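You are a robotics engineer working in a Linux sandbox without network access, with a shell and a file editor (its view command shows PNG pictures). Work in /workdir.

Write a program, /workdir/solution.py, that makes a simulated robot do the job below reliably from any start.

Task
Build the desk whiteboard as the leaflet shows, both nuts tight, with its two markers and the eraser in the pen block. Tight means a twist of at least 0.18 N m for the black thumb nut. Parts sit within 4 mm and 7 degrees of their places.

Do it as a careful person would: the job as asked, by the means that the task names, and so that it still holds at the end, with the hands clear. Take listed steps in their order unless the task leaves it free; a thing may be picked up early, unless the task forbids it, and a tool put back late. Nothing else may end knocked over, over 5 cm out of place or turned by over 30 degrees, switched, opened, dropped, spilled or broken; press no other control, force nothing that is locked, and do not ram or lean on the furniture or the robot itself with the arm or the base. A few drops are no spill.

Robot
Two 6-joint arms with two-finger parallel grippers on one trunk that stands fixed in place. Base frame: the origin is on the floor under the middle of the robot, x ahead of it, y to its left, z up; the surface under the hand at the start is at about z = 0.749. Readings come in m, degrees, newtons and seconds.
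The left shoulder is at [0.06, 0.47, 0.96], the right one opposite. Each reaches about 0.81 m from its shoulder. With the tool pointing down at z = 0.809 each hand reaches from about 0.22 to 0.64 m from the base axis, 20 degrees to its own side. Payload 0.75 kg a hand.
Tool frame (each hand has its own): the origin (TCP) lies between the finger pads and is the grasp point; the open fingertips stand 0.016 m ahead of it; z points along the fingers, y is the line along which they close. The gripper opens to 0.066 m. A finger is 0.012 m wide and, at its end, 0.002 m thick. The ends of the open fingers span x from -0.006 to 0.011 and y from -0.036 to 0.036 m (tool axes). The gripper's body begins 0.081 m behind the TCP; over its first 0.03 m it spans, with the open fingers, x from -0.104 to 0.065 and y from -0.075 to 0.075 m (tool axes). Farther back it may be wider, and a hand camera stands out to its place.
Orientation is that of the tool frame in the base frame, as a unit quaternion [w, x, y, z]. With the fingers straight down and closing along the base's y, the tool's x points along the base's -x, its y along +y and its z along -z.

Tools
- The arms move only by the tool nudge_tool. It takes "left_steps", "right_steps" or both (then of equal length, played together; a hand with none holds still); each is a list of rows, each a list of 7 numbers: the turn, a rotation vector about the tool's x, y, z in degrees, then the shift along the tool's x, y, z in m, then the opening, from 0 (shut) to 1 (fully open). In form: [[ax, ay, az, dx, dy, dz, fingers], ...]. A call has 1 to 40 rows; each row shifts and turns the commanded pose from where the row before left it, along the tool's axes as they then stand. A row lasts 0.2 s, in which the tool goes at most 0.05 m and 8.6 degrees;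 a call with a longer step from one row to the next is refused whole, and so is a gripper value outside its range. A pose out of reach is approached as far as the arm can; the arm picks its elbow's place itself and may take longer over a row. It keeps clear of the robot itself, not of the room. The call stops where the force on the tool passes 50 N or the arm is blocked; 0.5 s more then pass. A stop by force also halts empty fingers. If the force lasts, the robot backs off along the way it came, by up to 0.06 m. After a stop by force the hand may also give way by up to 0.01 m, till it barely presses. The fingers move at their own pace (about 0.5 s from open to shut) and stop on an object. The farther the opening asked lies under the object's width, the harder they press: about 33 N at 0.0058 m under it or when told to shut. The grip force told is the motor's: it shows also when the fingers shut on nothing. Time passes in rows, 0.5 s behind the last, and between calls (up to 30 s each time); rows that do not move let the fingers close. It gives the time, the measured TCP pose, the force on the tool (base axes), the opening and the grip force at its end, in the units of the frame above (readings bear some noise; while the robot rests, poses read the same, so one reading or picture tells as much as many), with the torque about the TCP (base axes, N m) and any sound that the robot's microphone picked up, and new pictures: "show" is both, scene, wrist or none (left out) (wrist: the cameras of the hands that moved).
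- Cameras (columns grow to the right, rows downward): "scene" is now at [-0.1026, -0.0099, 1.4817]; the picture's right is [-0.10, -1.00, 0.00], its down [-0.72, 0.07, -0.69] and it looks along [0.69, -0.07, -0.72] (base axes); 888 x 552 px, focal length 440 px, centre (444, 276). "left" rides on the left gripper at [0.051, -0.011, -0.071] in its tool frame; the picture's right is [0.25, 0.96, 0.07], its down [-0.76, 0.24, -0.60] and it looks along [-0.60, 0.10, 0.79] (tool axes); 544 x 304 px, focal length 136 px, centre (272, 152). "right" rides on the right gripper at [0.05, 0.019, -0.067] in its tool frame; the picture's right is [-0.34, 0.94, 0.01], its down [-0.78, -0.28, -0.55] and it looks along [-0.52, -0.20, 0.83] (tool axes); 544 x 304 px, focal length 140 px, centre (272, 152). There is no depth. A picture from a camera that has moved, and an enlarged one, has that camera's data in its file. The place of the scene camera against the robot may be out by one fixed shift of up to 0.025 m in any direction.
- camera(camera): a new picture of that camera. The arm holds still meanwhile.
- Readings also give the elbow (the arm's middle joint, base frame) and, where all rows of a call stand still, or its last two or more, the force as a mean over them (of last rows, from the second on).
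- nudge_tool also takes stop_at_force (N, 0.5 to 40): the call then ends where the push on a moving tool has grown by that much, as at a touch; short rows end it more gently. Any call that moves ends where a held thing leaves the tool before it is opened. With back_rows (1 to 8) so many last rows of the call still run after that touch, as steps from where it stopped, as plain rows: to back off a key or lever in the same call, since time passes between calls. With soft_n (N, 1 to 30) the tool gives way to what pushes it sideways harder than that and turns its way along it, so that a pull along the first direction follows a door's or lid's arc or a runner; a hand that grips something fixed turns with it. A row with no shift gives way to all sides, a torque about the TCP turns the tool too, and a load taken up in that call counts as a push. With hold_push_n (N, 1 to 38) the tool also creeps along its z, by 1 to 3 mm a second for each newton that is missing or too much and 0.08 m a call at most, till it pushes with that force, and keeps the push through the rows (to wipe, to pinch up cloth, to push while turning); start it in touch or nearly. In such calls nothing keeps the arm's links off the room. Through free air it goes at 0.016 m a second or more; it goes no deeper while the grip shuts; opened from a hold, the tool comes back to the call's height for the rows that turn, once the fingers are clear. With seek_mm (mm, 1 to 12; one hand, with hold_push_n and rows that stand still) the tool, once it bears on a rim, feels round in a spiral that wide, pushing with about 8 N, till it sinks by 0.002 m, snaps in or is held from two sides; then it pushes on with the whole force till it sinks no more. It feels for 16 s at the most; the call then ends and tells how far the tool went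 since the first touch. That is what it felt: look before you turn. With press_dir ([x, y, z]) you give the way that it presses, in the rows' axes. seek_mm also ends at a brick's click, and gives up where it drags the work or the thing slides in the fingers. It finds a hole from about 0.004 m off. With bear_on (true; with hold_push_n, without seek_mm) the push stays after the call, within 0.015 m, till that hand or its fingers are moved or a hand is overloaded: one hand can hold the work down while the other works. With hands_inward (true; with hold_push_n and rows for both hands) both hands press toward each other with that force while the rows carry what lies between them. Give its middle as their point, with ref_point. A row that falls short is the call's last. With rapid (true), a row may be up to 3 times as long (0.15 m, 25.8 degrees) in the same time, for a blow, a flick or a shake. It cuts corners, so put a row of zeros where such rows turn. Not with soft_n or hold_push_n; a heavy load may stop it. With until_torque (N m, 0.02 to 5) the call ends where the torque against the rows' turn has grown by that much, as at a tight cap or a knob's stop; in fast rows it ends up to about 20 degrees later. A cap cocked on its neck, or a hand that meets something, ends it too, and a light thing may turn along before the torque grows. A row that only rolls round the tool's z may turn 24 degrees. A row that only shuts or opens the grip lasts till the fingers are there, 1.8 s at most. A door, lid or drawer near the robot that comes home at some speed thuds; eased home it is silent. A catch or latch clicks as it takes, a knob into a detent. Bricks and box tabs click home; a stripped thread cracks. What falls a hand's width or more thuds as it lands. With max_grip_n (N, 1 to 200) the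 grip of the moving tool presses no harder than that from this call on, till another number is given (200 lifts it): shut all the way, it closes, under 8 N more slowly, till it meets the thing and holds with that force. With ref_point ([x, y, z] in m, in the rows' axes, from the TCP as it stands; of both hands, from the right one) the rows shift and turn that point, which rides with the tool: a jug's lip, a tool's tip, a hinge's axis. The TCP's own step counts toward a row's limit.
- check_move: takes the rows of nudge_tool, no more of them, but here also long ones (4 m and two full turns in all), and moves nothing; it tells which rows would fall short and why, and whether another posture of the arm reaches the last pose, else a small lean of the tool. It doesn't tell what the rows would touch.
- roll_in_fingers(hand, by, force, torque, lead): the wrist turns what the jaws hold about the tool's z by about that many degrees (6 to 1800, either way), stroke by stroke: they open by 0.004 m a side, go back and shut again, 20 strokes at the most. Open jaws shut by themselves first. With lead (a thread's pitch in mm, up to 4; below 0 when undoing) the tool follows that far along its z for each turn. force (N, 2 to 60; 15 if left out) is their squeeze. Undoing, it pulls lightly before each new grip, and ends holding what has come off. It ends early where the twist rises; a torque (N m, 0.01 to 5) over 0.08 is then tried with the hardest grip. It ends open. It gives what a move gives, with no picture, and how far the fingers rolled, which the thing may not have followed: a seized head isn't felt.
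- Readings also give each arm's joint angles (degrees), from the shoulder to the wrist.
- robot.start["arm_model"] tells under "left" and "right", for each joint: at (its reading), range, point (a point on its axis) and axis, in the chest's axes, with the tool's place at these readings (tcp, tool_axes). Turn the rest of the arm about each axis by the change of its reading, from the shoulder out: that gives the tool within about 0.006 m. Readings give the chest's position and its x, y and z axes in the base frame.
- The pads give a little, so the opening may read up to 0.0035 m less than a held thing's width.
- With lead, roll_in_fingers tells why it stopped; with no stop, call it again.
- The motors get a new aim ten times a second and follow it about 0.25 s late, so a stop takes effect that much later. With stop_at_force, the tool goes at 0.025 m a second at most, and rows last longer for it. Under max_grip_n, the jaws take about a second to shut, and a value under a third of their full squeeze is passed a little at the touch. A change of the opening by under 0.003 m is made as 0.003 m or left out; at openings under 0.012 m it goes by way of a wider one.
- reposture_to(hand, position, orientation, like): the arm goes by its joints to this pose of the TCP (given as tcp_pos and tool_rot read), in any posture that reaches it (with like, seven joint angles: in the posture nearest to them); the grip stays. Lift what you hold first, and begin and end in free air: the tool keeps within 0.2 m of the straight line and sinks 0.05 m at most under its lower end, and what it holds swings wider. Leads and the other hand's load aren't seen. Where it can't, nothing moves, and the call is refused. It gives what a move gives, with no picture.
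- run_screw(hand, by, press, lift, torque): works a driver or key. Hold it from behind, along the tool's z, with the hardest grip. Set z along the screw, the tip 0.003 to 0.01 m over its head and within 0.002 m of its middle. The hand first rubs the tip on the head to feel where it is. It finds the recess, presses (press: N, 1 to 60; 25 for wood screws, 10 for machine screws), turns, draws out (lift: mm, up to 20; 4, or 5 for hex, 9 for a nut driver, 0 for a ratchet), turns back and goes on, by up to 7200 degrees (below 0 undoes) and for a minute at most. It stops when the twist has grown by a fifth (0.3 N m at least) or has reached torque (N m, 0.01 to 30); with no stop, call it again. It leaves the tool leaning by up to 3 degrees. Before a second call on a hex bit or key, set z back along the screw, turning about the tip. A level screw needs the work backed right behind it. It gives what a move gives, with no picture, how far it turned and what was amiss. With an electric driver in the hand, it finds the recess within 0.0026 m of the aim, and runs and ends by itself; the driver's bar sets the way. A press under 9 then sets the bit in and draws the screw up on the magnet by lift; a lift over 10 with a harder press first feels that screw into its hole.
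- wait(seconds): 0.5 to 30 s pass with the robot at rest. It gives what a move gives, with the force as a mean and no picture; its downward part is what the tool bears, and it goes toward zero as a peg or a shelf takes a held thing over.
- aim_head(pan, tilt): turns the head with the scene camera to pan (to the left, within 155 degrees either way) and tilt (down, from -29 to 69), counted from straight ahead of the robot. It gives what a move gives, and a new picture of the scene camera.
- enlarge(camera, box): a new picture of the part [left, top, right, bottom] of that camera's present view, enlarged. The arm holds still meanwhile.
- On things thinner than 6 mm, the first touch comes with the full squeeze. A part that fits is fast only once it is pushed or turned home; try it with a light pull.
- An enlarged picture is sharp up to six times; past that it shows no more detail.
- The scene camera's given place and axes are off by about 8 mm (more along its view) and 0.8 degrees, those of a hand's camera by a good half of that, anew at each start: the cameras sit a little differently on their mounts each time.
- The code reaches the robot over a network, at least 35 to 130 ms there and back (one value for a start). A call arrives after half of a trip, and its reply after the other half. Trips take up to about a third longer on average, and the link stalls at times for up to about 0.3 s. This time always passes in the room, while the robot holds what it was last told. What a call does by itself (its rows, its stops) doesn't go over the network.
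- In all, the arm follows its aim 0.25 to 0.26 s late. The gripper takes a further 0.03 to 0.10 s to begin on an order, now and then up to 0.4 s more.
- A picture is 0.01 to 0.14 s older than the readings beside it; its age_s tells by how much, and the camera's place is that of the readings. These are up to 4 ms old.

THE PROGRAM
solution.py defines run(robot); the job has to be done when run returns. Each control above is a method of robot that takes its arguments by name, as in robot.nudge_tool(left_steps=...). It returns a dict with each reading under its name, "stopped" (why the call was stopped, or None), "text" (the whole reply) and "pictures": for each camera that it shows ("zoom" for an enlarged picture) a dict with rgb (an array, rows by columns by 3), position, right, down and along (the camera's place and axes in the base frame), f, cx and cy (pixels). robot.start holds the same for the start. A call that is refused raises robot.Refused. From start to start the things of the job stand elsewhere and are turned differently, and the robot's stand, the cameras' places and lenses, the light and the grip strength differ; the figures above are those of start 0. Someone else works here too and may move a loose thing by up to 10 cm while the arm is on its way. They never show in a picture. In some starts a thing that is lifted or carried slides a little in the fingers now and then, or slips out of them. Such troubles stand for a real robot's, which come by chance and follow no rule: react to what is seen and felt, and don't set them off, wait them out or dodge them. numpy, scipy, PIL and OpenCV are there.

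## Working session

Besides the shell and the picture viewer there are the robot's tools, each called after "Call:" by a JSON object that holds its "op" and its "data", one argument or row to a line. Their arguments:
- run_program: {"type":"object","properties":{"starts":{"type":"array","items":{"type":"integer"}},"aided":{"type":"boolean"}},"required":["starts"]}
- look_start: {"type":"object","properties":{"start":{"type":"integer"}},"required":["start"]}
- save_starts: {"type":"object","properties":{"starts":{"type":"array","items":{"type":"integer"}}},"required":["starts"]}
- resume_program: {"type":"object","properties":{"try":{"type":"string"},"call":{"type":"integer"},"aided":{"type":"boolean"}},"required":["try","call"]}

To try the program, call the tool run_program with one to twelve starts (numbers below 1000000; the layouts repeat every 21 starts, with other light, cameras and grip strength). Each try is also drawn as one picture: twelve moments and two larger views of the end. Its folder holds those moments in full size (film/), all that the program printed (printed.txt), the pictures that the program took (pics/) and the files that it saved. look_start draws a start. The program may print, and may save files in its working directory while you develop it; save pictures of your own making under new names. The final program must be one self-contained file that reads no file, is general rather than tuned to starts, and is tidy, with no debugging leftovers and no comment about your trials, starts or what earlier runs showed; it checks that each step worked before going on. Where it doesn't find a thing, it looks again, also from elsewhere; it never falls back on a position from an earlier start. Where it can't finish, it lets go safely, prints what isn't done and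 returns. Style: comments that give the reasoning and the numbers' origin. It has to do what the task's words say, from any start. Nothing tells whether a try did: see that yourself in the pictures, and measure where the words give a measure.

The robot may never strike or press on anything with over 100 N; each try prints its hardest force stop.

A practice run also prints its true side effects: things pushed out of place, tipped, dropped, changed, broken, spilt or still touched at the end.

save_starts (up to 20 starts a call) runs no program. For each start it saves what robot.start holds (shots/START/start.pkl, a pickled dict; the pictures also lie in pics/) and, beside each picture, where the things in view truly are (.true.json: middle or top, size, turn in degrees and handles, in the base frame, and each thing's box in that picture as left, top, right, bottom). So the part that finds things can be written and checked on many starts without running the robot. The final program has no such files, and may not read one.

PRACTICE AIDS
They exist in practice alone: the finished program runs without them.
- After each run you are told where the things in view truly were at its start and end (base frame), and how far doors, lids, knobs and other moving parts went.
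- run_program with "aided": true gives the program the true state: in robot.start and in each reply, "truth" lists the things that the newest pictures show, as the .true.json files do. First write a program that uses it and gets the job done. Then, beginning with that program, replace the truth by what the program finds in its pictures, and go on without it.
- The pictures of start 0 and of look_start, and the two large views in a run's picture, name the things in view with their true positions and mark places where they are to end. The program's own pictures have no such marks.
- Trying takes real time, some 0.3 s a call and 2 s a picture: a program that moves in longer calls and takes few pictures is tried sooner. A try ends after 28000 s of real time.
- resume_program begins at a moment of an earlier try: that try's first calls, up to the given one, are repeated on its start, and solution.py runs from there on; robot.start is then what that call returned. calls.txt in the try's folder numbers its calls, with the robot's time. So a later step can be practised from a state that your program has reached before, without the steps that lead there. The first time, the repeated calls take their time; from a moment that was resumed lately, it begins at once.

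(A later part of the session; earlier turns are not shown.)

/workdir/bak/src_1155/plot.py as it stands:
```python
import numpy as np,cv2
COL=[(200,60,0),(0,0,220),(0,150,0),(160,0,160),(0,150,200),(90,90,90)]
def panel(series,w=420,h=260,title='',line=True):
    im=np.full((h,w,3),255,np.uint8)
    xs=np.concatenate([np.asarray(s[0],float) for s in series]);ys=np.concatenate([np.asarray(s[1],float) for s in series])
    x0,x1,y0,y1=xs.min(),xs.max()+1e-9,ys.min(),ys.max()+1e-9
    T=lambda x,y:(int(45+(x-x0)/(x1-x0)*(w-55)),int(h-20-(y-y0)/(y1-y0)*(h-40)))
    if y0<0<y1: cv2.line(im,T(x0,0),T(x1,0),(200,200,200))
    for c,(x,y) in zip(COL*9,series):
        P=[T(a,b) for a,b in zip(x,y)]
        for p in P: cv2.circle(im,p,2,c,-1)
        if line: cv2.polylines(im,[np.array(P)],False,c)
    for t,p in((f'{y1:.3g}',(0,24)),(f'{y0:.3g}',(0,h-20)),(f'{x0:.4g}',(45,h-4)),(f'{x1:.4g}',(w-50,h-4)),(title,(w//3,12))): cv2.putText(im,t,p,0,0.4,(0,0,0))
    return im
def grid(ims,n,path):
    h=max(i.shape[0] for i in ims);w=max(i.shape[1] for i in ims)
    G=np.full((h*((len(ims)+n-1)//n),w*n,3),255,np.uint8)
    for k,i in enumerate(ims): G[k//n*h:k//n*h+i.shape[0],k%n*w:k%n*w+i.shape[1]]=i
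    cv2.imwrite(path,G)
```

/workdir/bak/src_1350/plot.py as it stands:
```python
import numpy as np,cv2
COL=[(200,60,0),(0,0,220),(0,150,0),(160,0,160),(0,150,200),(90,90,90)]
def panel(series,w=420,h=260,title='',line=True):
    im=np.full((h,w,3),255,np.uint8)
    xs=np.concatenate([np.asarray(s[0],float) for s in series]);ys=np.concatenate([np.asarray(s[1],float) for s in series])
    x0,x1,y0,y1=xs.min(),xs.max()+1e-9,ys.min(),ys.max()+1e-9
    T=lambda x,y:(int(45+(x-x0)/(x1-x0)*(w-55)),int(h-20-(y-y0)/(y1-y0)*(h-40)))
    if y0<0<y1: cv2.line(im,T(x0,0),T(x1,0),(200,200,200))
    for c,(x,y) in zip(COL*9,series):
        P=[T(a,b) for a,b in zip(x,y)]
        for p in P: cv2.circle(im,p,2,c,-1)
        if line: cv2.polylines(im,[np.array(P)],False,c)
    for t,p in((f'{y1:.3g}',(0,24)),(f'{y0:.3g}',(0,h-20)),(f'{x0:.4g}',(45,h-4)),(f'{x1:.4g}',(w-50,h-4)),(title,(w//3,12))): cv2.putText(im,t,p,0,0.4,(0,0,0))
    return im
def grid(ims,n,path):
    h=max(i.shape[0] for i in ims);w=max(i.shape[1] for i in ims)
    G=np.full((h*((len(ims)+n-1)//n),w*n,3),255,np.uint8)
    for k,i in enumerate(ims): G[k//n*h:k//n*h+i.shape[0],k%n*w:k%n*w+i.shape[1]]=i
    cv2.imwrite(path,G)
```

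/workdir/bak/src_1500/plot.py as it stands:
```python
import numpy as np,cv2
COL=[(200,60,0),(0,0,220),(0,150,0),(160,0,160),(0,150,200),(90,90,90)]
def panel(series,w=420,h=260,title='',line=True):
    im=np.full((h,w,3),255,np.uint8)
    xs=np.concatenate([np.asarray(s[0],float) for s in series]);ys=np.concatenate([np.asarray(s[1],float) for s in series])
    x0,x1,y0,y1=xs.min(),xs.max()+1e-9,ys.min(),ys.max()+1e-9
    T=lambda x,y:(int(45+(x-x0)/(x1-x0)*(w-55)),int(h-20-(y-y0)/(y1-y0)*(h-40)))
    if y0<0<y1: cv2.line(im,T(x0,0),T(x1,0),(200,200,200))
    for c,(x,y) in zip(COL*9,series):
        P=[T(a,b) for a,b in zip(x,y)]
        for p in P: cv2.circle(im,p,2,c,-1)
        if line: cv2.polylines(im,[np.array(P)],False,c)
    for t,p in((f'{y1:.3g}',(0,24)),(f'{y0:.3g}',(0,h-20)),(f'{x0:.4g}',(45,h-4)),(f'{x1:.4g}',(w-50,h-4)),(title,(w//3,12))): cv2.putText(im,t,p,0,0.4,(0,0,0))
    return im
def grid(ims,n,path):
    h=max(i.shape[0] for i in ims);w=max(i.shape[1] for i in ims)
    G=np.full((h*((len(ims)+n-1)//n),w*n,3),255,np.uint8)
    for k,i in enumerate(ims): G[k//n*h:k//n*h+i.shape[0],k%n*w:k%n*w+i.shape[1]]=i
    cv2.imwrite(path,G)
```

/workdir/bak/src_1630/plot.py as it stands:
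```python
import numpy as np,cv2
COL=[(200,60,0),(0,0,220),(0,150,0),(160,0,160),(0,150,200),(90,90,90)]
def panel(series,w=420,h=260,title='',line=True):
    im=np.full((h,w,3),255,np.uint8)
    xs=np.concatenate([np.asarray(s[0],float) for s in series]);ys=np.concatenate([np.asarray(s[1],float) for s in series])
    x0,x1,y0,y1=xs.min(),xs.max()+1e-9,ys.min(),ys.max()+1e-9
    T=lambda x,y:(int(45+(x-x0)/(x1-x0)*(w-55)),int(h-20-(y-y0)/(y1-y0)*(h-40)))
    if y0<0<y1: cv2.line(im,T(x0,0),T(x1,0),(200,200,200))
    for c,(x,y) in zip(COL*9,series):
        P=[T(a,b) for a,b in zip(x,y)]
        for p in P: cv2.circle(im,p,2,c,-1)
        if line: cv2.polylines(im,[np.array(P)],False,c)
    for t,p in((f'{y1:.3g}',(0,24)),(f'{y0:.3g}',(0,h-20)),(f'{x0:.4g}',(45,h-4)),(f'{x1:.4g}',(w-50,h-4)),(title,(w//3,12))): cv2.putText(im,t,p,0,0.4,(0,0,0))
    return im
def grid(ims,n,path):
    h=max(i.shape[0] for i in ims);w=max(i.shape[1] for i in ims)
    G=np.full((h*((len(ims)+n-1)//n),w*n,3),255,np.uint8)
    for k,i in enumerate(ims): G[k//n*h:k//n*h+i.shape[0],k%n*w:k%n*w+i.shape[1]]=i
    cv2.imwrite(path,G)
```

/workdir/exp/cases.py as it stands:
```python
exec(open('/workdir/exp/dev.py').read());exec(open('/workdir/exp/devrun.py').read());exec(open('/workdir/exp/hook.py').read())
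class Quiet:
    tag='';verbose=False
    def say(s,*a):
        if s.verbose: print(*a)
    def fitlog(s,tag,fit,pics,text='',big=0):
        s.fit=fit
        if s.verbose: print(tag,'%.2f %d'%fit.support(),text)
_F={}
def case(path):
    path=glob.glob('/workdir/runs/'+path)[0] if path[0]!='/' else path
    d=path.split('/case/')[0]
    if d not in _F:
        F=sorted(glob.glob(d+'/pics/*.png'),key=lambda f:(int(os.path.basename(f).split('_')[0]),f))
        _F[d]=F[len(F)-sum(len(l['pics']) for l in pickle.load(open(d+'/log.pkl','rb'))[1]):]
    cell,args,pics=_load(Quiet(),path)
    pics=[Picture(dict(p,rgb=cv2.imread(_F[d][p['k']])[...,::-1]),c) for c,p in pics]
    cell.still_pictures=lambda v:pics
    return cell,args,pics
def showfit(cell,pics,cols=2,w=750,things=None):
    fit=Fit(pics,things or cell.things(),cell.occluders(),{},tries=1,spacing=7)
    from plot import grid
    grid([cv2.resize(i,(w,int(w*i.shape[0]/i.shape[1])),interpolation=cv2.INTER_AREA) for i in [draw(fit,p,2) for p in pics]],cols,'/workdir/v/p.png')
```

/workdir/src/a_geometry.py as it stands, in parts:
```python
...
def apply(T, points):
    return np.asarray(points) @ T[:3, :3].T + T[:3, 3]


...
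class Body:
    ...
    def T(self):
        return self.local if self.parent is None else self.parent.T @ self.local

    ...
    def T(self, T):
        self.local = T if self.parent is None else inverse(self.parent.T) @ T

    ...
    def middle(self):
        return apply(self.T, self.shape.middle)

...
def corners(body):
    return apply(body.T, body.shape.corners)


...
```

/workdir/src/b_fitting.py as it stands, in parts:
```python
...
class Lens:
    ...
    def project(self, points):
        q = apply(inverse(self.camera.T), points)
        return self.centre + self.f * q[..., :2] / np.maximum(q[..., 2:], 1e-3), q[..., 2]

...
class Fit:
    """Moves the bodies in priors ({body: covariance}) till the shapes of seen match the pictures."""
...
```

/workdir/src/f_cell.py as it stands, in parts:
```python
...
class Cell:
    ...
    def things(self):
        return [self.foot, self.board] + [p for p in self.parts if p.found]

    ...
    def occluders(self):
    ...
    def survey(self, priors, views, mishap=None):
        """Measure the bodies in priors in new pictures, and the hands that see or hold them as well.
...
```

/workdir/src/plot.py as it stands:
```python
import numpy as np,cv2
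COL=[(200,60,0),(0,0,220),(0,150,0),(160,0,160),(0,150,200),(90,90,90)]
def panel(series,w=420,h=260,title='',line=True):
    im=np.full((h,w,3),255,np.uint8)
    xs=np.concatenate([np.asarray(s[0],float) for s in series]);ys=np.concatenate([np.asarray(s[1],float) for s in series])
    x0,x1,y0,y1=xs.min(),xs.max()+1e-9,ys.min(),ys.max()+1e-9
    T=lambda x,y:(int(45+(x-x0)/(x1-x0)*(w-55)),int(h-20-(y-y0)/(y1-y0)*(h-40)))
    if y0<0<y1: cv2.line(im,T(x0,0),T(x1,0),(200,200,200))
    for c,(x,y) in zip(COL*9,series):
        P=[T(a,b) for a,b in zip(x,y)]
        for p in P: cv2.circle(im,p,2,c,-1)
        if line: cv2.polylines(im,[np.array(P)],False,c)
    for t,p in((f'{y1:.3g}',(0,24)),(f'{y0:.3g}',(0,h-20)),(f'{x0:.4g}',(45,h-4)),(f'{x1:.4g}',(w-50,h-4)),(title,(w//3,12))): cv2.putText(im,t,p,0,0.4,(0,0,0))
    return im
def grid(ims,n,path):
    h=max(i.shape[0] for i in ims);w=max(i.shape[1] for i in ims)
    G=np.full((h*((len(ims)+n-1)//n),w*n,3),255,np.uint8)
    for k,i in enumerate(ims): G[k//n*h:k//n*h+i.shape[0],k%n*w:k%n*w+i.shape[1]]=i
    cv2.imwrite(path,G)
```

View /workdir/v/p.png

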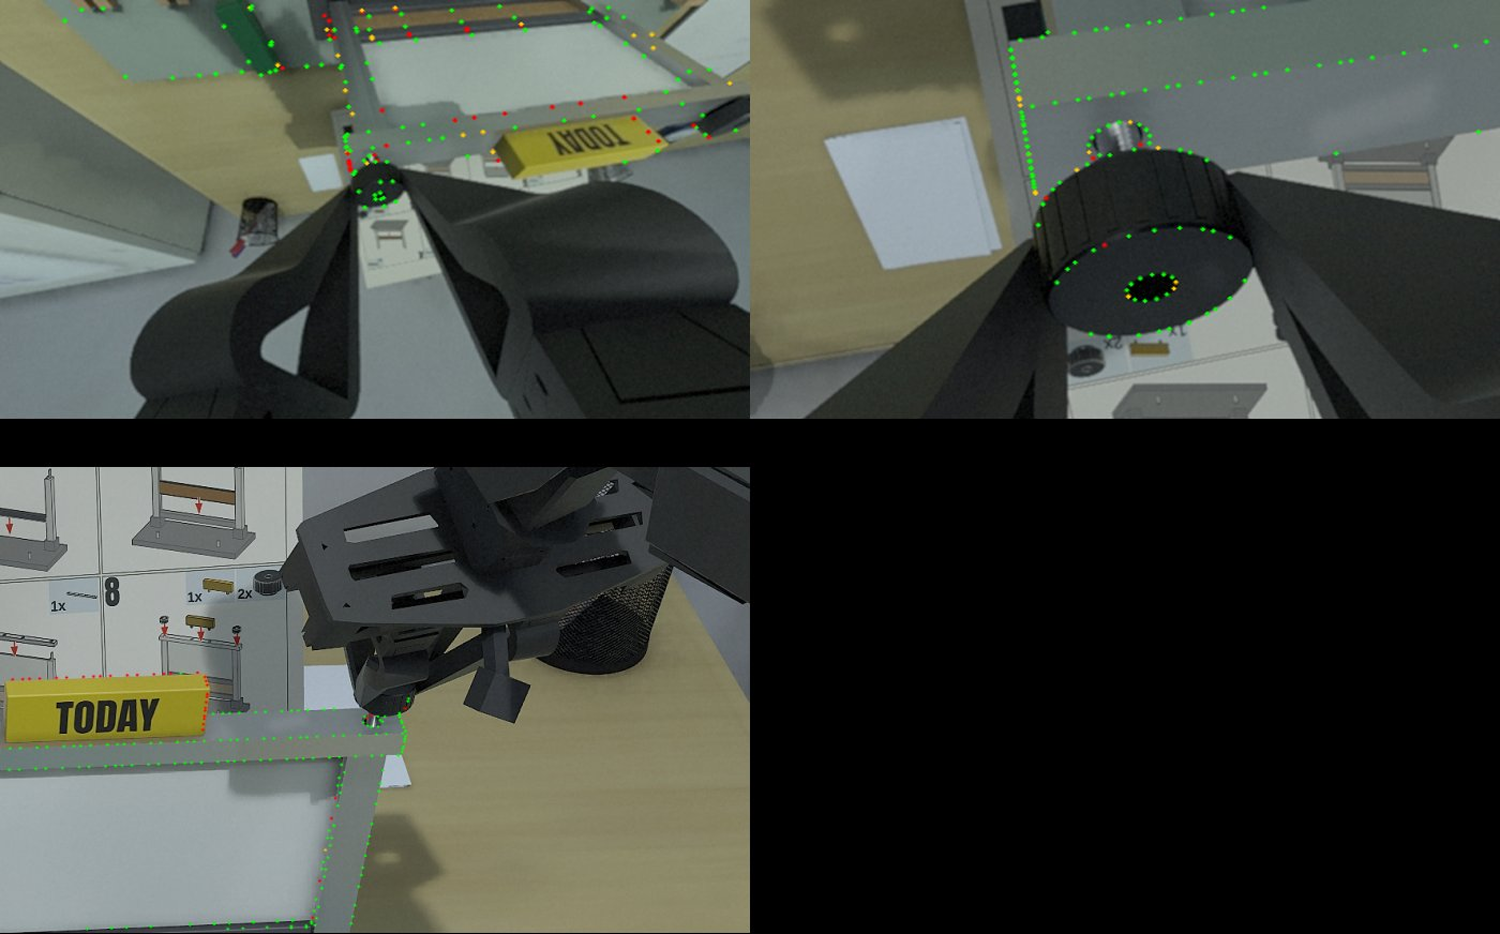

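```bash
cd /workdir && cat > /tmp/t2.py <<'EOF'
exec(open('/workdir/exp/cases.py').read())
from plot import grid
out=[]
for n in ('1139','1145','1163','0920'):
    cell,args,pics=case('033_start98/case/%s*'%n)
    nut=[p for p in args[0] if p.name=='nut'][0]
    cell.survey(args[0],None,args[1])
    fit=Fit(pics,cell.things(),cell.occluders(),{},tries=1,spacing=7)
    p=pics[-1]
    uv=p.project(nut.middle[None])[0][0]
    u,v=uv.astype(int)
    raw=np.clip(p.smooth,0,255).astype(np.uint8) if not hasattr(p,'rgb') else p.rgb
    im=(255*(raw[v-45:v+45,u-55:u+55]/255.)**0.6).astype(np.uint8)
    im=cv2.resize(im,None,fx=6,fy=6,interpolation=cv2.INTER_CUBIC)[...,::-1].copy()
    for z,r in ((3,13),(15,13),(0,8)):
        a=np.linspace(0,6.28,24);P=apply(nut.T,cell.scale*np.c_[r*np.cos(a),r*np.sin(a),0*a+z])
        for x,y in (p.project(P)[0]-(u-55,v-45)+0.5)*6: cv2.circle(im,(int(x),int(y)),1,(0,255,0),-1)
    out.append(im);print(n,nut.T[:3,2],apply(nut.local,(0,0,10)))
grid(out,2,'/workdir/v/p.png')
EOF
OMP_NUM_THREADS=1 python3 /tmp/t2.py; grep -h -B1 -A1 "survey held.* nut" runs/03[123]*/out.txt runs/029*/out.txt | grep -E "slid|usual" | cut -c1-150
```

```text
1139 [ 0. -0.  1.] [ 0.19 -0.51 17.47]
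1145 [-0.01 -0.    1.  ] [ 0.24 -0.52 17.42]
1163 [-0.01  0.    1.  ] [ 0.19 -0.49 17.51]
0920 [0. 0. 1.] [ 2.01  0.01 14.21]
[129 t192 w217 c38]     usual 0.83 49 rare 0.78 48 merit 22.2 19.8 [-0.    0.4   0.07  0.03  0.36 -2.5 ]
[129 t192 w217 c38]     slid [ 0.02 -0.67  3.01  1.09  1.65  3.48] least 0.61
[132 t194 w220 c38]     usual 0.85 49 rare 0.85 49 merit 23.5 23.5 [-0.01 -0.    0.02 -0.   -0.01  0.  ]
[132 t194 w220 c38]     slid [-0.02 -0.02  0.06 -0.   -0.17 -0.01] least 0.64
[827 t1047 w1776 c109]     usual 0.61 46 rare 0.64 53 merit 31.5 34.6 [-2.58  0.42  2.87 -0.59 -2.29  0.09]
[827 t1047 w1776 c109]     slid [-1.07  0.44 -0.01  0.25 -1.36 -0.  ] least 0.54
[952 t1286 w2378 c116]     usual 0.75 42 rare 0.75 42 merit 25.7 25.7 [ 0.04  0.03 -0.01 -0.09  0.14 -0.03]
[952 t1286 w2378 c116]     slid [ 0.55 -0.17  0.22  0.59  1.15  0.25] least 0.61
[883 t1135 w1911 c126]     usual 0.74 66 rare 0.81 60 merit 24.7 25.4 [-2.83 -0.54  3.93  0.34 -2.09 -0.07]
[883 t1135 w1912 c126]     slid [ 0.19  0.76  0.35 -0.12 -0.78  0.02] least 0.63
[930 t1195 w2003 c130]     usual 0.58 35 rare 0.56 35 merit 61.6 61.4 [-0.11  0.04  0.33 -0.04  0.41  0.04]
[930 t1195 w2003 c130]     slid [-0.34 -0.19 -0.05  0.19 -0.52 -0.16] least 0.45
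[1218 t1968 w3722 c142]     usual 0.64 44 rare 0.87 43 merit 44.7 52.1 [-3.3  -0.51  4.58  0.32 -2.28 -0.11]
[1218 t1968 w3723 c142]     slid [-2.88  0.23  4.24  0.11 -2.5  -0.01] least 0.71
[109 t167 w195 c25]     usual 0.79 42 rare 0.79 42 merit 74.3 74.3 [ 0.02  0.   -0.    0.    0.02 -0.06]
[109 t167 w195 c25]     slid [ 0.7   1.38  0.45 -0.38  0.3  -0.2 ] least 0.66
[844 t1076 w1764 c104]     usual 0.71 50 rare 0.68 55 merit 64.4 65.4 [-2.22  0.51  3.05 -0.23 -1.55  0.08]
[844 t1076 w1764 c104]     slid [-0.78  0.85  0.2  -0.04  0.98 -0.01] least 0.63
[1044 t1491 w2586 c114]     usual 0.64 54 rare 0.65 57 merit 21.0 22.7 [-1.62 -0.43  2.97 -0.04  1.76 -0.02]
[1044 t1491 w2587 c114]     slid [-0.55 -0.24 -0.1  -0.01 -0.22 -0.1 ] least 0.57
[107 t159 w189 c30]     usual 0.71 46 rare 0.77 46 merit 29.1 31.5 [-0.47 -0.1   0.72 -0.   -0.42  0.01]
[107 t159 w189 c30]     slid [-0.67 -0.02  1.05  0.45 -0.21 -0.08] least 0.64
[923 t1156 w1883 c127]     usual 0.71 63 rare 0.73 62 merit 62.0 63.0 [-0.06  0.11  0.12 -0.17 -0.03  0.18]
[923 t1156 w1883 c127]     slid [-1.08  2.17  0.24  0.23 -0.08 -0.04] least 0.61
[1139 t1615 w3087 c144]     usual 0.71 58 rare 0.72 58 merit 47.8 48.1 [ 0.09  0.01 -0.11  0.02  0.1   0.  ]
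[1139 t1615 w3087 c144]     slid [ 0.36 -0.22 -0.45 -0.22  0.48  0.03] least 0.63
[106 t152 w183 c32]     usual 0.80 56 rare 0.61 60 merit 23.1 16.5 [ 0.2   0.86 -0.26 -3.03 -0.22  0.2 ]
[106 t152 w183 c32]     slid [-0.84 -0.23  0.44  7.34  0.14 -2.34] least 0.60
[109 t154 w186 c32]     usual 0.79 58 rare 0.78 58 merit 22.3 21.9 [ 0.03  0.01 -0.05 -0.    0.    0.  ]
[109 t154 w186 c32]     slid [ 0.05  0.08 -0.02  0.03 -0.   -0.03] least 0.61
[896 t1149 w1819 c155]     usual 0.74 55 rare 0.74 55 merit 39.0 39.0 [ 0.01 -0.   -0.01  0.    0.01 -0.  ]
[896 t1149 w1819 c155]     slid [-0.28 -0.25 -0.21  0.36  0.64 -0.14] least 0.51
[1093 t1638 w2921 c165]     usual 0.68 46 rare 0.84 47 merit 13.3 18.8 [-3.05 -0.53  4.4   0.22 -2.14 -0.09]
[1093 t1638 w2921 c165]     slid [-2.88 -1.34  4.1   0.16 -1.48 -0.05] least 0.66
[661 t758 w1328 c97]     usual 0.60 40 rare 0.64 40 merit 15.1 16.3 [-0.39  0.18  0.62 -0.2  -0.31  0.04]
[661 t758 w1328 c97]     slid [-0.66  0.59  0.39 -0.14  0.27  0.  ] least 0.57
[791 t1031 w1945 c105]     usual 0.65 63 rare 0.71 64 merit 38.5 40.5 [-0.33 -0.07  0.41 -0.32 -0.08  0.24]
[791 t1031 w1945 c105]     slid [-0.31 -0.17 -1.21 -1.23  0.74  0.46] least 0.44
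```

View /workdir/v/p.png

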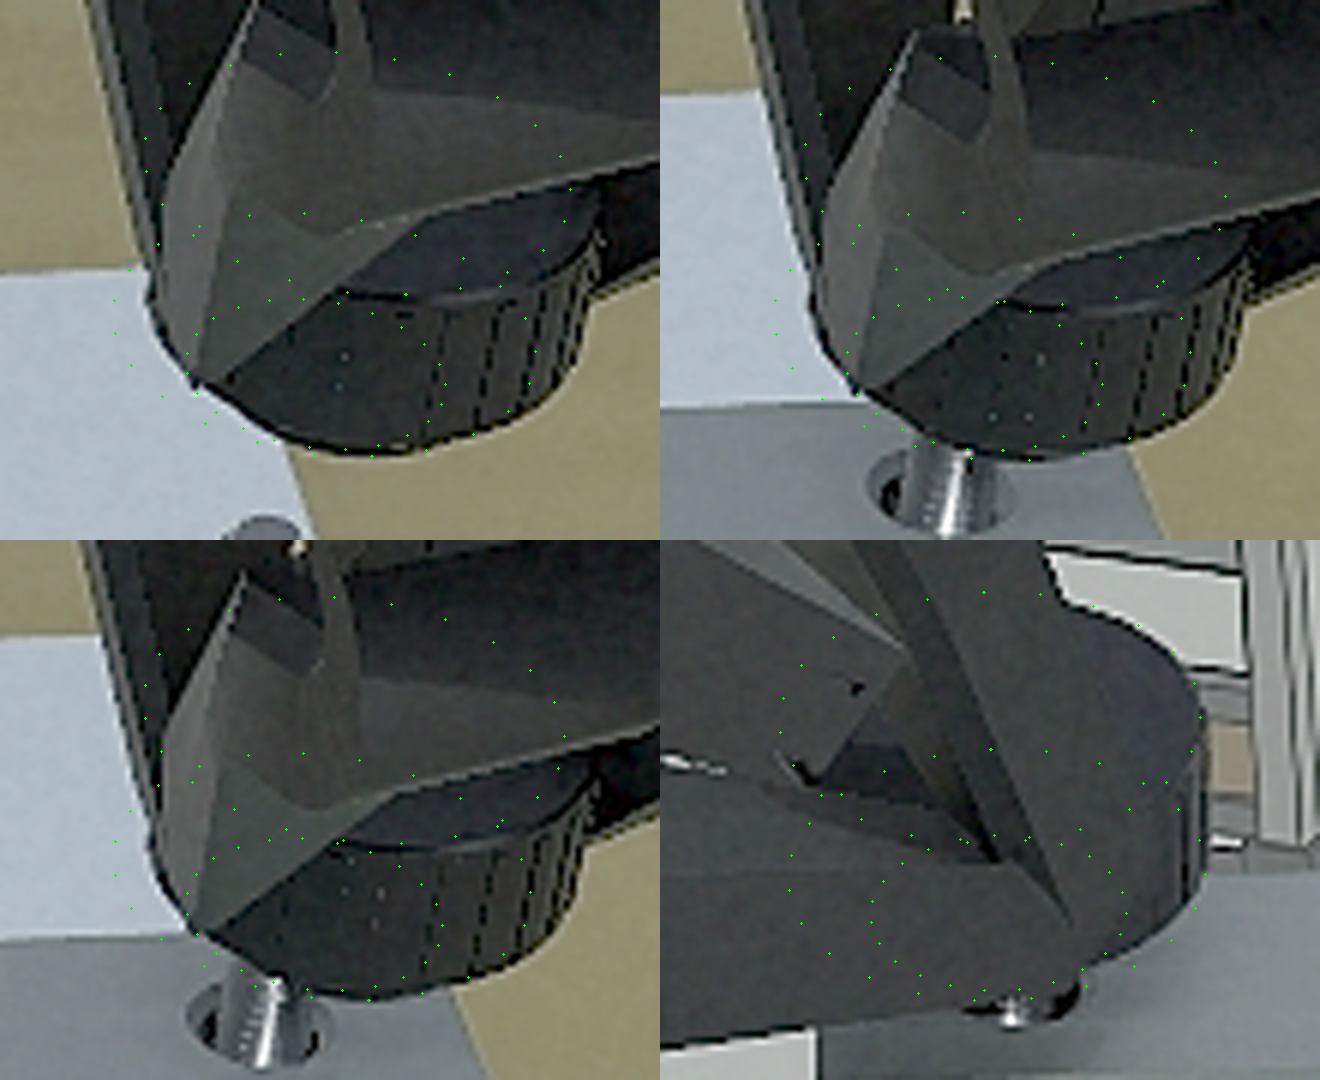

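```bash
cd /workdir; cat > /tmp/t3.py <<'EOF'
exec(open('/workdir/exp/cases.py').read())
from plot import grid
import sys
out=[]
for spec in sys.argv[1:]:
    run,n,k=spec.split(':')
    cell,args,pics=case('%s/case/%s*'%(run,n))
    part=list(args[0])[0]
    p=pics[int(k)]
    uv=p.project(corners(part))[0]
    lo=np.maximum(uv.min(0)-8,0).astype(int);hi=np.minimum(uv.max(0)+8,p.size).astype(int)
    raw=np.clip(p.smooth,0,255).astype(np.uint8) if not hasattr(p,'rgb') else p.rgb
    im=(255*(raw[lo[1]:hi[1],lo[0]:hi[0]]/255.)**0.5).astype(np.uint8)
    f=min(520/im.shape[1],460/im.shape[0])
    im=cv2.resize(im,None,fx=f,fy=f,interpolation=cv2.INTER_CUBIC)[...,::-1]
    c=np.zeros((460,520,3),np.uint8);c[:im.shape[0],:im.shape[1]]=im[:460,:520];out.append(c)
grid(out,3,'/workdir/v/p.png')
EOF
grep -E "survey (take|held)" runs/033_start93/out.txt | awk '{print $1,$7,$11,$12}' | tr '\n' ';'; cat src/b_fitting.py
```

```text
[100 take nut 0.72;[107 held nut 0.71;[149 take post 0.82;[156 held post 0.85;[199 take post 0.85;[207 held post 0.87;[214 held post 0.81;[236 held post 0.81;[281 take rail 0.70;[288 held rail 0.69;[293 held rail 0.81;[312 held rail 0.82;[386 take cork 0.77;[396 held cork 0.80;[403 held cork 0.78;[420 held cork 0.81;[490 take rail 0.70;[500 held rail 0.75;[507 held rail 0.78;[525 held rail 0.79;[585 take panel 0.79;[592 held panel 0.86;[596 held panel 0.88;[615 held panel 0.87;[674 take bar 0.82;[681 held bar 0.89;[688 held bar 0.87;[707 held bar 0.88;[762 take sign 0.86;[769 held sign 0.89;[794 held sign 0.96;[816 held sign 0.86;[862 take sign 0.82;[869 held sign 0.90;[916 take nut 0.74;[923 held nut 0.71;[1132 take nut 0.72;[1139 held nut 0.71;[1261 take block 0.80;[1268 held block 0.77;[1272 held block 0.71;[1291 held block 0.83;[1341 take eraser 0.79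;[1349 held eraser 0.68;[1396 take blue marker;[1403 held blue marker;[1492 take red marker;[1499 held red marker;

# ----------------------------------------------------------------------------
# Fitting shapes to pictures. The read poses of hands and cameras are off by
# millimetres and degrees, so all that has to be exact is measured by laying
# the parts' edges on the edges in (enlarged) pictures.
# ----------------------------------------------------------------------------
RANDOM = np.random.default_rng(0)
STRAY = 0.4        # the odds that an edge piece does not show, against those of a perfect match


def camera_pose(data):
    u, _, v = np.linalg.svd(np.column_stack([data["right"], data["down"], data["along"]]))
    return pose(1000 * np.array(data["position"]), u @ v)


class Lens:
    def __init__(self, data, camera):
        self.camera = camera
        self.f = data["f"]
        self.centre = np.array([data["cx"], data["cy"]]) - 0.5     # pixel middles lie at halves
        self.size = np.array(data["rgb"].shape[1::-1])

    def project(self, points):
        q = apply(inverse(self.camera.T), points)
        return self.centre + self.f * q[..., :2] / np.maximum(q[..., 2:], 1e-3), q[..., 2]

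    def shows(self, points, border=0):
        uv, depth = self.project(points)
        return (depth > 10) & (uv > border).all(-1) & (uv < self.size - 1 - border).all(-1)

    def rays(self, uv):
        q = (np.asarray(uv, float) - self.centre) / self.f
        return np.concatenate([q, np.ones_like(q[..., :1])], -1) @ self.camera.T[:3, :3].T

    def on_level(self, uv, z):
        eye, ray = self.camera.T[:3, 3], self.rays(uv)
        return eye + ray * (z - eye[2]) / np.minimum(ray[..., 2:], -1e-3)


class Camera(Body):
    def __init__(self, name, data, T, parent):
        super().__init__(name, None, T, parent)
        self.lens = Lens(data, self)
        self.cast = np.array([-0.12, -0.04, 4.75])      # the framing board's tones in it; measured when it shows


class Picture(Lens):
    def __init__(self, data, camera):
        super().__init__(data, camera)
        self.rgb = np.ascontiguousarray(data["rgb"], np.float32)
        self.smooth = cv2.GaussianBlur(self.rgb, (0, 0), 0.7)
        # Most of a picture is plain, so the median slope measures its grain.
        slope = np.linalg.norm(self.smooth[::3, 2:] - self.smooth[::3, :-2], axis=2)
        self.grain = float(np.median(slope)) + 0.5

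    def sample(self, uv, image=None):
        flat = np.asarray(uv, np.float32).reshape(-1, uv.shape[-2], 2)
        out = cv2.remap(self.smooth if image is None else image, flat, None, cv2.INTER_LINEAR,
                        borderMode=cv2.BORDER_REPLICATE)
        return out.reshape(uv.shape[:-1] + out.shape[2:])


def unhidden(eye, points, bodies):
    clear = np.ones(len(points), bool)
    for body in bodies:
        back = inverse(body.T)
        left = np.flatnonzero(clear)
        clear[left] = ~body.shape.hides(apply(back, eye), apply(back, points[left]), body.margin)
    return clear


def edge_pieces(picture, body, others, spacing=9.0):
    """The pieces of a body's edges that a picture should show: point, direction, half length, weight."""
    T, eye = body.T, picture.camera.T[:3, 3]
    P = body.shape.pieces
    view = P[:, :3] - apply(inverse(T), eye)
    far = np.linalg.norm(view, axis=1)
    across = np.cross(P[:, 3:6], view / far[:, None])
    slant = np.linalg.norm(across, axis=1)
    # Long edges are thinned more: the short ones alone fix a part along its length.
    keep = P[:, 15] < Shape.PIECE * slant * picture.f / far / (spacing * np.clip(P[:, 14] / 25, 0.4, 1.6))
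    # A rounded edge shows where the line of sight grazes it, between its two faces.
    out = unit(across) * P[:, 7:8]
    keep &= ((out * P[:, 8:11]).sum(1) >= 0) & ((out * P[:, 11:14]).sum(1) >= 0) & (slant > 0.12)
    points = apply(T, P[:, :3] + out)
    keep &= picture.shows(points, 4)
    chosen = np.flatnonzero(keep)
    chosen = chosen[unhidden(eye, points[chosen], [body] + [b for b in others if b is not body])]
    P = P[chosen]
    return points[chosen], P[:, 3:6] @ T[:3, :3].T, P[:, 6], 1 / np.sqrt(1 + P[:, 14] / 60)


class Probes:
    """For each edge piece in a picture: the picture's edges that lie across from it."""

    CANDIDATES = 7

    def __init__(self, picture, body, others, free, spacing):
        self.picture, self.body = picture, body
        self.points, self.along, half, self.weight = edge_pieces(picture, body, others, spacing)
        C = picture.camera.T
        self.uv, depth = picture.project(self.points)
        ahead = picture.project(self.points + 0.1 * self.along)[0] - self.uv
        self.half = np.minimum(half * np.linalg.norm(ahead, axis=1) / 0.1, 7.0)
        self.tangent = unit(ahead)
        self.normal = self.tangent @ np.array([[0.0, 1.0], [-1.0, 0.0]])
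        tilt = ((self.uv - picture.centre) * self.normal).sum(1) / picture.f
        pull = (np.column_stack([self.normal, -tilt]) * (picture.f / depth)[:, None]) @ C[:3, :3].T
        self.facing = unit(pull) @ body.T[:3, :3]
        self.jacobian = np.zeros((len(pull), 6 * len(free)))
        for k, node in enumerate(free):
            sign = (node in body.chain()) - (node in picture.camera.chain())
            lever = self.points - node.T[:3, 3]
            self.jacobian[:, 6 * k:6 * k + 6] = sign * np.hstack([pull, np.cross(lever, pull)])

    def search(self, reach):
        reach = int(min(max(reach, 4), 70)) + 4
        steps = np.arange(-reach - 1, reach + 2.0)
        taps = np.linspace(-1, 1, 7)[:, None, None] * (self.half[:, None] * self.tangent)
        uv = (self.uv + taps)[:, :, None] + steps[:, None] * self.normal[:, None]
        profile = self.picture.sample(uv).mean(0)
        slope = np.linalg.norm(profile[:, 2:] - profile[:, :-2], axis=2)
        before, here, after = slope[:, 2:-4], slope[:, 3:-3], slope[:, 4:-2]
        # Edges of things are sharp and shadows soft: only what stands out of its surroundings counts.
        sharp = (here - 0.8 * np.minimum(slope[:, :-6], slope[:, 6:])) / self.picture.grain
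        sharp = np.where((here > before) & (here >= after), sharp, 0) ** 2
        trust = sharp / (sharp + 2.5 * (4 / (1 + self.half))[:, None])
        offset = steps[4:-4] + 0.5 * (before - after) / np.minimum(before + after - 2 * here, -1e-6)
        best = np.argsort(-trust * np.exp(-0.7 * (steps[4:-4] / reach) ** 2), axis=1)[:, :self.CANDIDATES]
        self.offsets = np.clip(np.take_along_axis(offset, best, 1), -reach, reach)
        self.trust = np.take_along_axis(trust, best, 1)

    def crowding(self):
        """How many of the body's edges fall together in the picture at each piece."""
        apart = self.uv[:, None] - self.uv
        along, across = (np.einsum("nmi,ni->nm", apart, axis) for axis in (self.tangent, self.normal))
        near = np.exp(-np.minimum((along / 14) ** 2 + (across / 1.8) ** 2, 30)) * (self.tangent @ self.tangent.T) ** 8
        own = np.linalg.norm(np.cross(self.points[:, None] - self.points, self.along[:, None]), axis=2) < 0.7
        return near.sum(1) / (near * own).sum(1)

    def agreement(self, blur=0.9):
        return (self.trust * np.exp(-0.5 * (self.offsets / blur) ** 2)).max(1)


def best_twists(probes, mean, cov, tries):
    """The twists that lay most edge pieces on edges: annealed soft matching from several guesses."""
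    J, weight, offsets, trust = (np.concatenate([getattr(p, name) for p in probes]).astype(np.float32)
                                 for name in ("jacobian", "weight", "offsets", "trust"))
    information, root = np.linalg.inv(cov), np.linalg.cholesky(cov)
    wander = np.sqrt(((J @ cov) * J).sum(1)).astype(np.float32)
    fine = np.full(len(J), 0.8, np.float32)

    def matches(moves, blur):
        return trust.T * np.exp(-0.5 * np.minimum(((offsets.T - moves[:, None]) / blur) ** 2, 40))

    def settled(x, blurs):
        for blur in blurs:
            like = matches(x.astype(np.float32) @ J.T, blur)
            total = like.sum(1) + 1e-9
            aim = (like * offsets.T).sum(1) / total
            grip = (weight * total / (total + STRAY) / blur ** 2).astype(float)
            H = (J.T * grip[:, None, :]) @ J + information
            x = np.linalg.solve(H, ((grip * aim) @ J + information @ mean)[..., None])[..., 0]
        score = np.log1p(matches(x.astype(np.float32) @ J.T, fine).max(1) / STRAY) @ weight
        score = score - 0.5 * (((x - mean) @ information) * (x - mean)).sum(1)
        return score.max(), x[score.argmax()], H[score.argmax()]

    def most_promising(guesses, blur, count):
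        table = np.log1p(matches(np.arange(-80, 81, dtype=np.float32)[:, None], blur).max(1) / STRAY)
        few = np.arange(0, len(J), 1 + len(J) // 700)
        cells = np.clip(np.rint(guesses @ J[few].T).astype(int) + 80, 0, 160)
        return guesses[np.argsort(-(table[cells, few] @ weight[few]))[:count]]

    best = settled(np.zeros((1, len(mean))), [fine * k for k in (1.9, 1.25, 1)])
    for again in range(4 if tries > 1 else 0):
        guesses = mean + RANDOM.normal(size=((10 if again else 100) * tries, len(mean))) @ root.T
        if again:
            # Several bodies are seldom all guessed right at once: keep some as they are, and try the others anew.
            kept = np.repeat(RANDOM.random((len(guesses), len(mean) // 6)) < 0.5, 6, axis=1)
            guesses = np.where(kept, best[1], guesses)[~kept.all(1)]
        coarse = np.clip((0.3, 0.15, 0.08, 0.15)[again] * wander, 1.2, 9)
        blurs = [np.maximum(coarse * k, 0.9) for k in (1.3, 1, 1, 0.7, 0.7, 0.5, 0.35, 0.25, 0.15)] + [fine] * 2
        best = max(best, settled(most_promising(guesses, coarse, tries), blurs), key=lambda found: found[0])
    globals().get("SCORES", []).append(best[0])  #DEV
    return best[1], np.linalg.inv(best[2])


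class Fit:
    """Moves the bodies in priors ({body: covariance}) till the shapes of seen match the pictures."""

    def __init__(self, pictures, seen, others, priors, tries=12, rounds=3, spacing=9.0):
        self.free = list(priors)
        begin = [node.local.copy() for node in self.free]
        cov = np.zeros((6 * len(priors), 6 * len(priors)))
        for k, node in enumerate(self.free):
            cov[6 * k:6 * k + 6, 6 * k:6 * k + 6] = priors[node]
        self.cov = cov
        pairs = [(p, b) for p in pictures for b in seen
                 if not priors or set(priors) & (set(b.chain()) ^ set(p.camera.chain()))]
        for n in range(rounds + 1):
            probes = [Probes(p, b, others, self.free, spacing) for p, b in pairs]
            self.probes = [p for p in probes if len(p.uv)]
            wander = [np.sqrt(((p.jacobian @ cov) * p.jacobian).sum(1)).max() for p in self.probes]
            # While the first guess is far off, its linear picture of the matter is too: search twice.
            wide = tries > 1 and (n == 0 or n == 1 and rounds > 2 and max(wander, default=0) > 10)
            for p, w in zip(self.probes, wander):
                p.search(2.5 * w / (1 + 2 * n) if wide else 4)
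            if n == rounds or not self.probes or not self.free:
                break
            mean = np.concatenate([twist_between(node.T, (node.parent.T if node.parent else np.eye(4)) @ T)
                                   for node, T in zip(self.free, begin)])
            if wide and n:
                x, self.cov = best_twists(self.probes, 0 * mean, cov / 9, tries)
            else:
                x, self.cov = best_twists(self.probes, mean, cov, tries if wide else 1)
            for k, node in sorted(enumerate(self.free), key=lambda item: -len(item[1].chain())):
                node.T = twisted(node.T, x[6 * k:6 * k + 6])

    def support(self, body=None, camera=None):
        """The share of the edge pieces that lie on an edge, and their number."""
        probes = [p for p in self.probes if body in (None, p.body) and camera in (None, p.picture.camera)]
        if not probes:
            return 0.0, 0
        weight = np.concatenate([p.weight for p in probes])
        return float(np.concatenate([p.agreement() for p in probes]) @ weight / weight.sum()), len(weight)

    def least_support(self, body):
        """The same share along the body's weakest axis: a bar that has slid lengthwise is off at its ends alone."""
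        good, total = np.full(3, 1.5), np.full(3, 3.0)      # an axis that hardly shows counts as a half
        for p in self.probes:
            if p.body is body:
                good += (p.agreement() * p.weight) @ p.facing ** 2
                total += p.weight @ p.facing ** 2
        return float((good / total).min())

    def merit(self, body=None, chance=0.35):
        """How many more of the edge pieces lie on an edge than would by chance."""
        return float(sum((p.agreement() - chance) @ (p.weight / p.crowding())
                         for p in self.probes if body in (None, p.body)))

    def covariance(self, node):
        k = 6 * self.free.index(node)
        return self.cov[k:k + 6, k:k + 6]
```

```bash
cd /workdir && OMP_NUM_THREADS=1 python3 /tmp/t3.py 033_start98:1139:1 033_start93:0923:0 033_start93:1139:0 033_start93:0107:0 033_start93:1403:0 033_start93:1499:0 033_start93:1349:0 033_start93:0869:0 033_start93:1403:1
```

```text
(no output)
```

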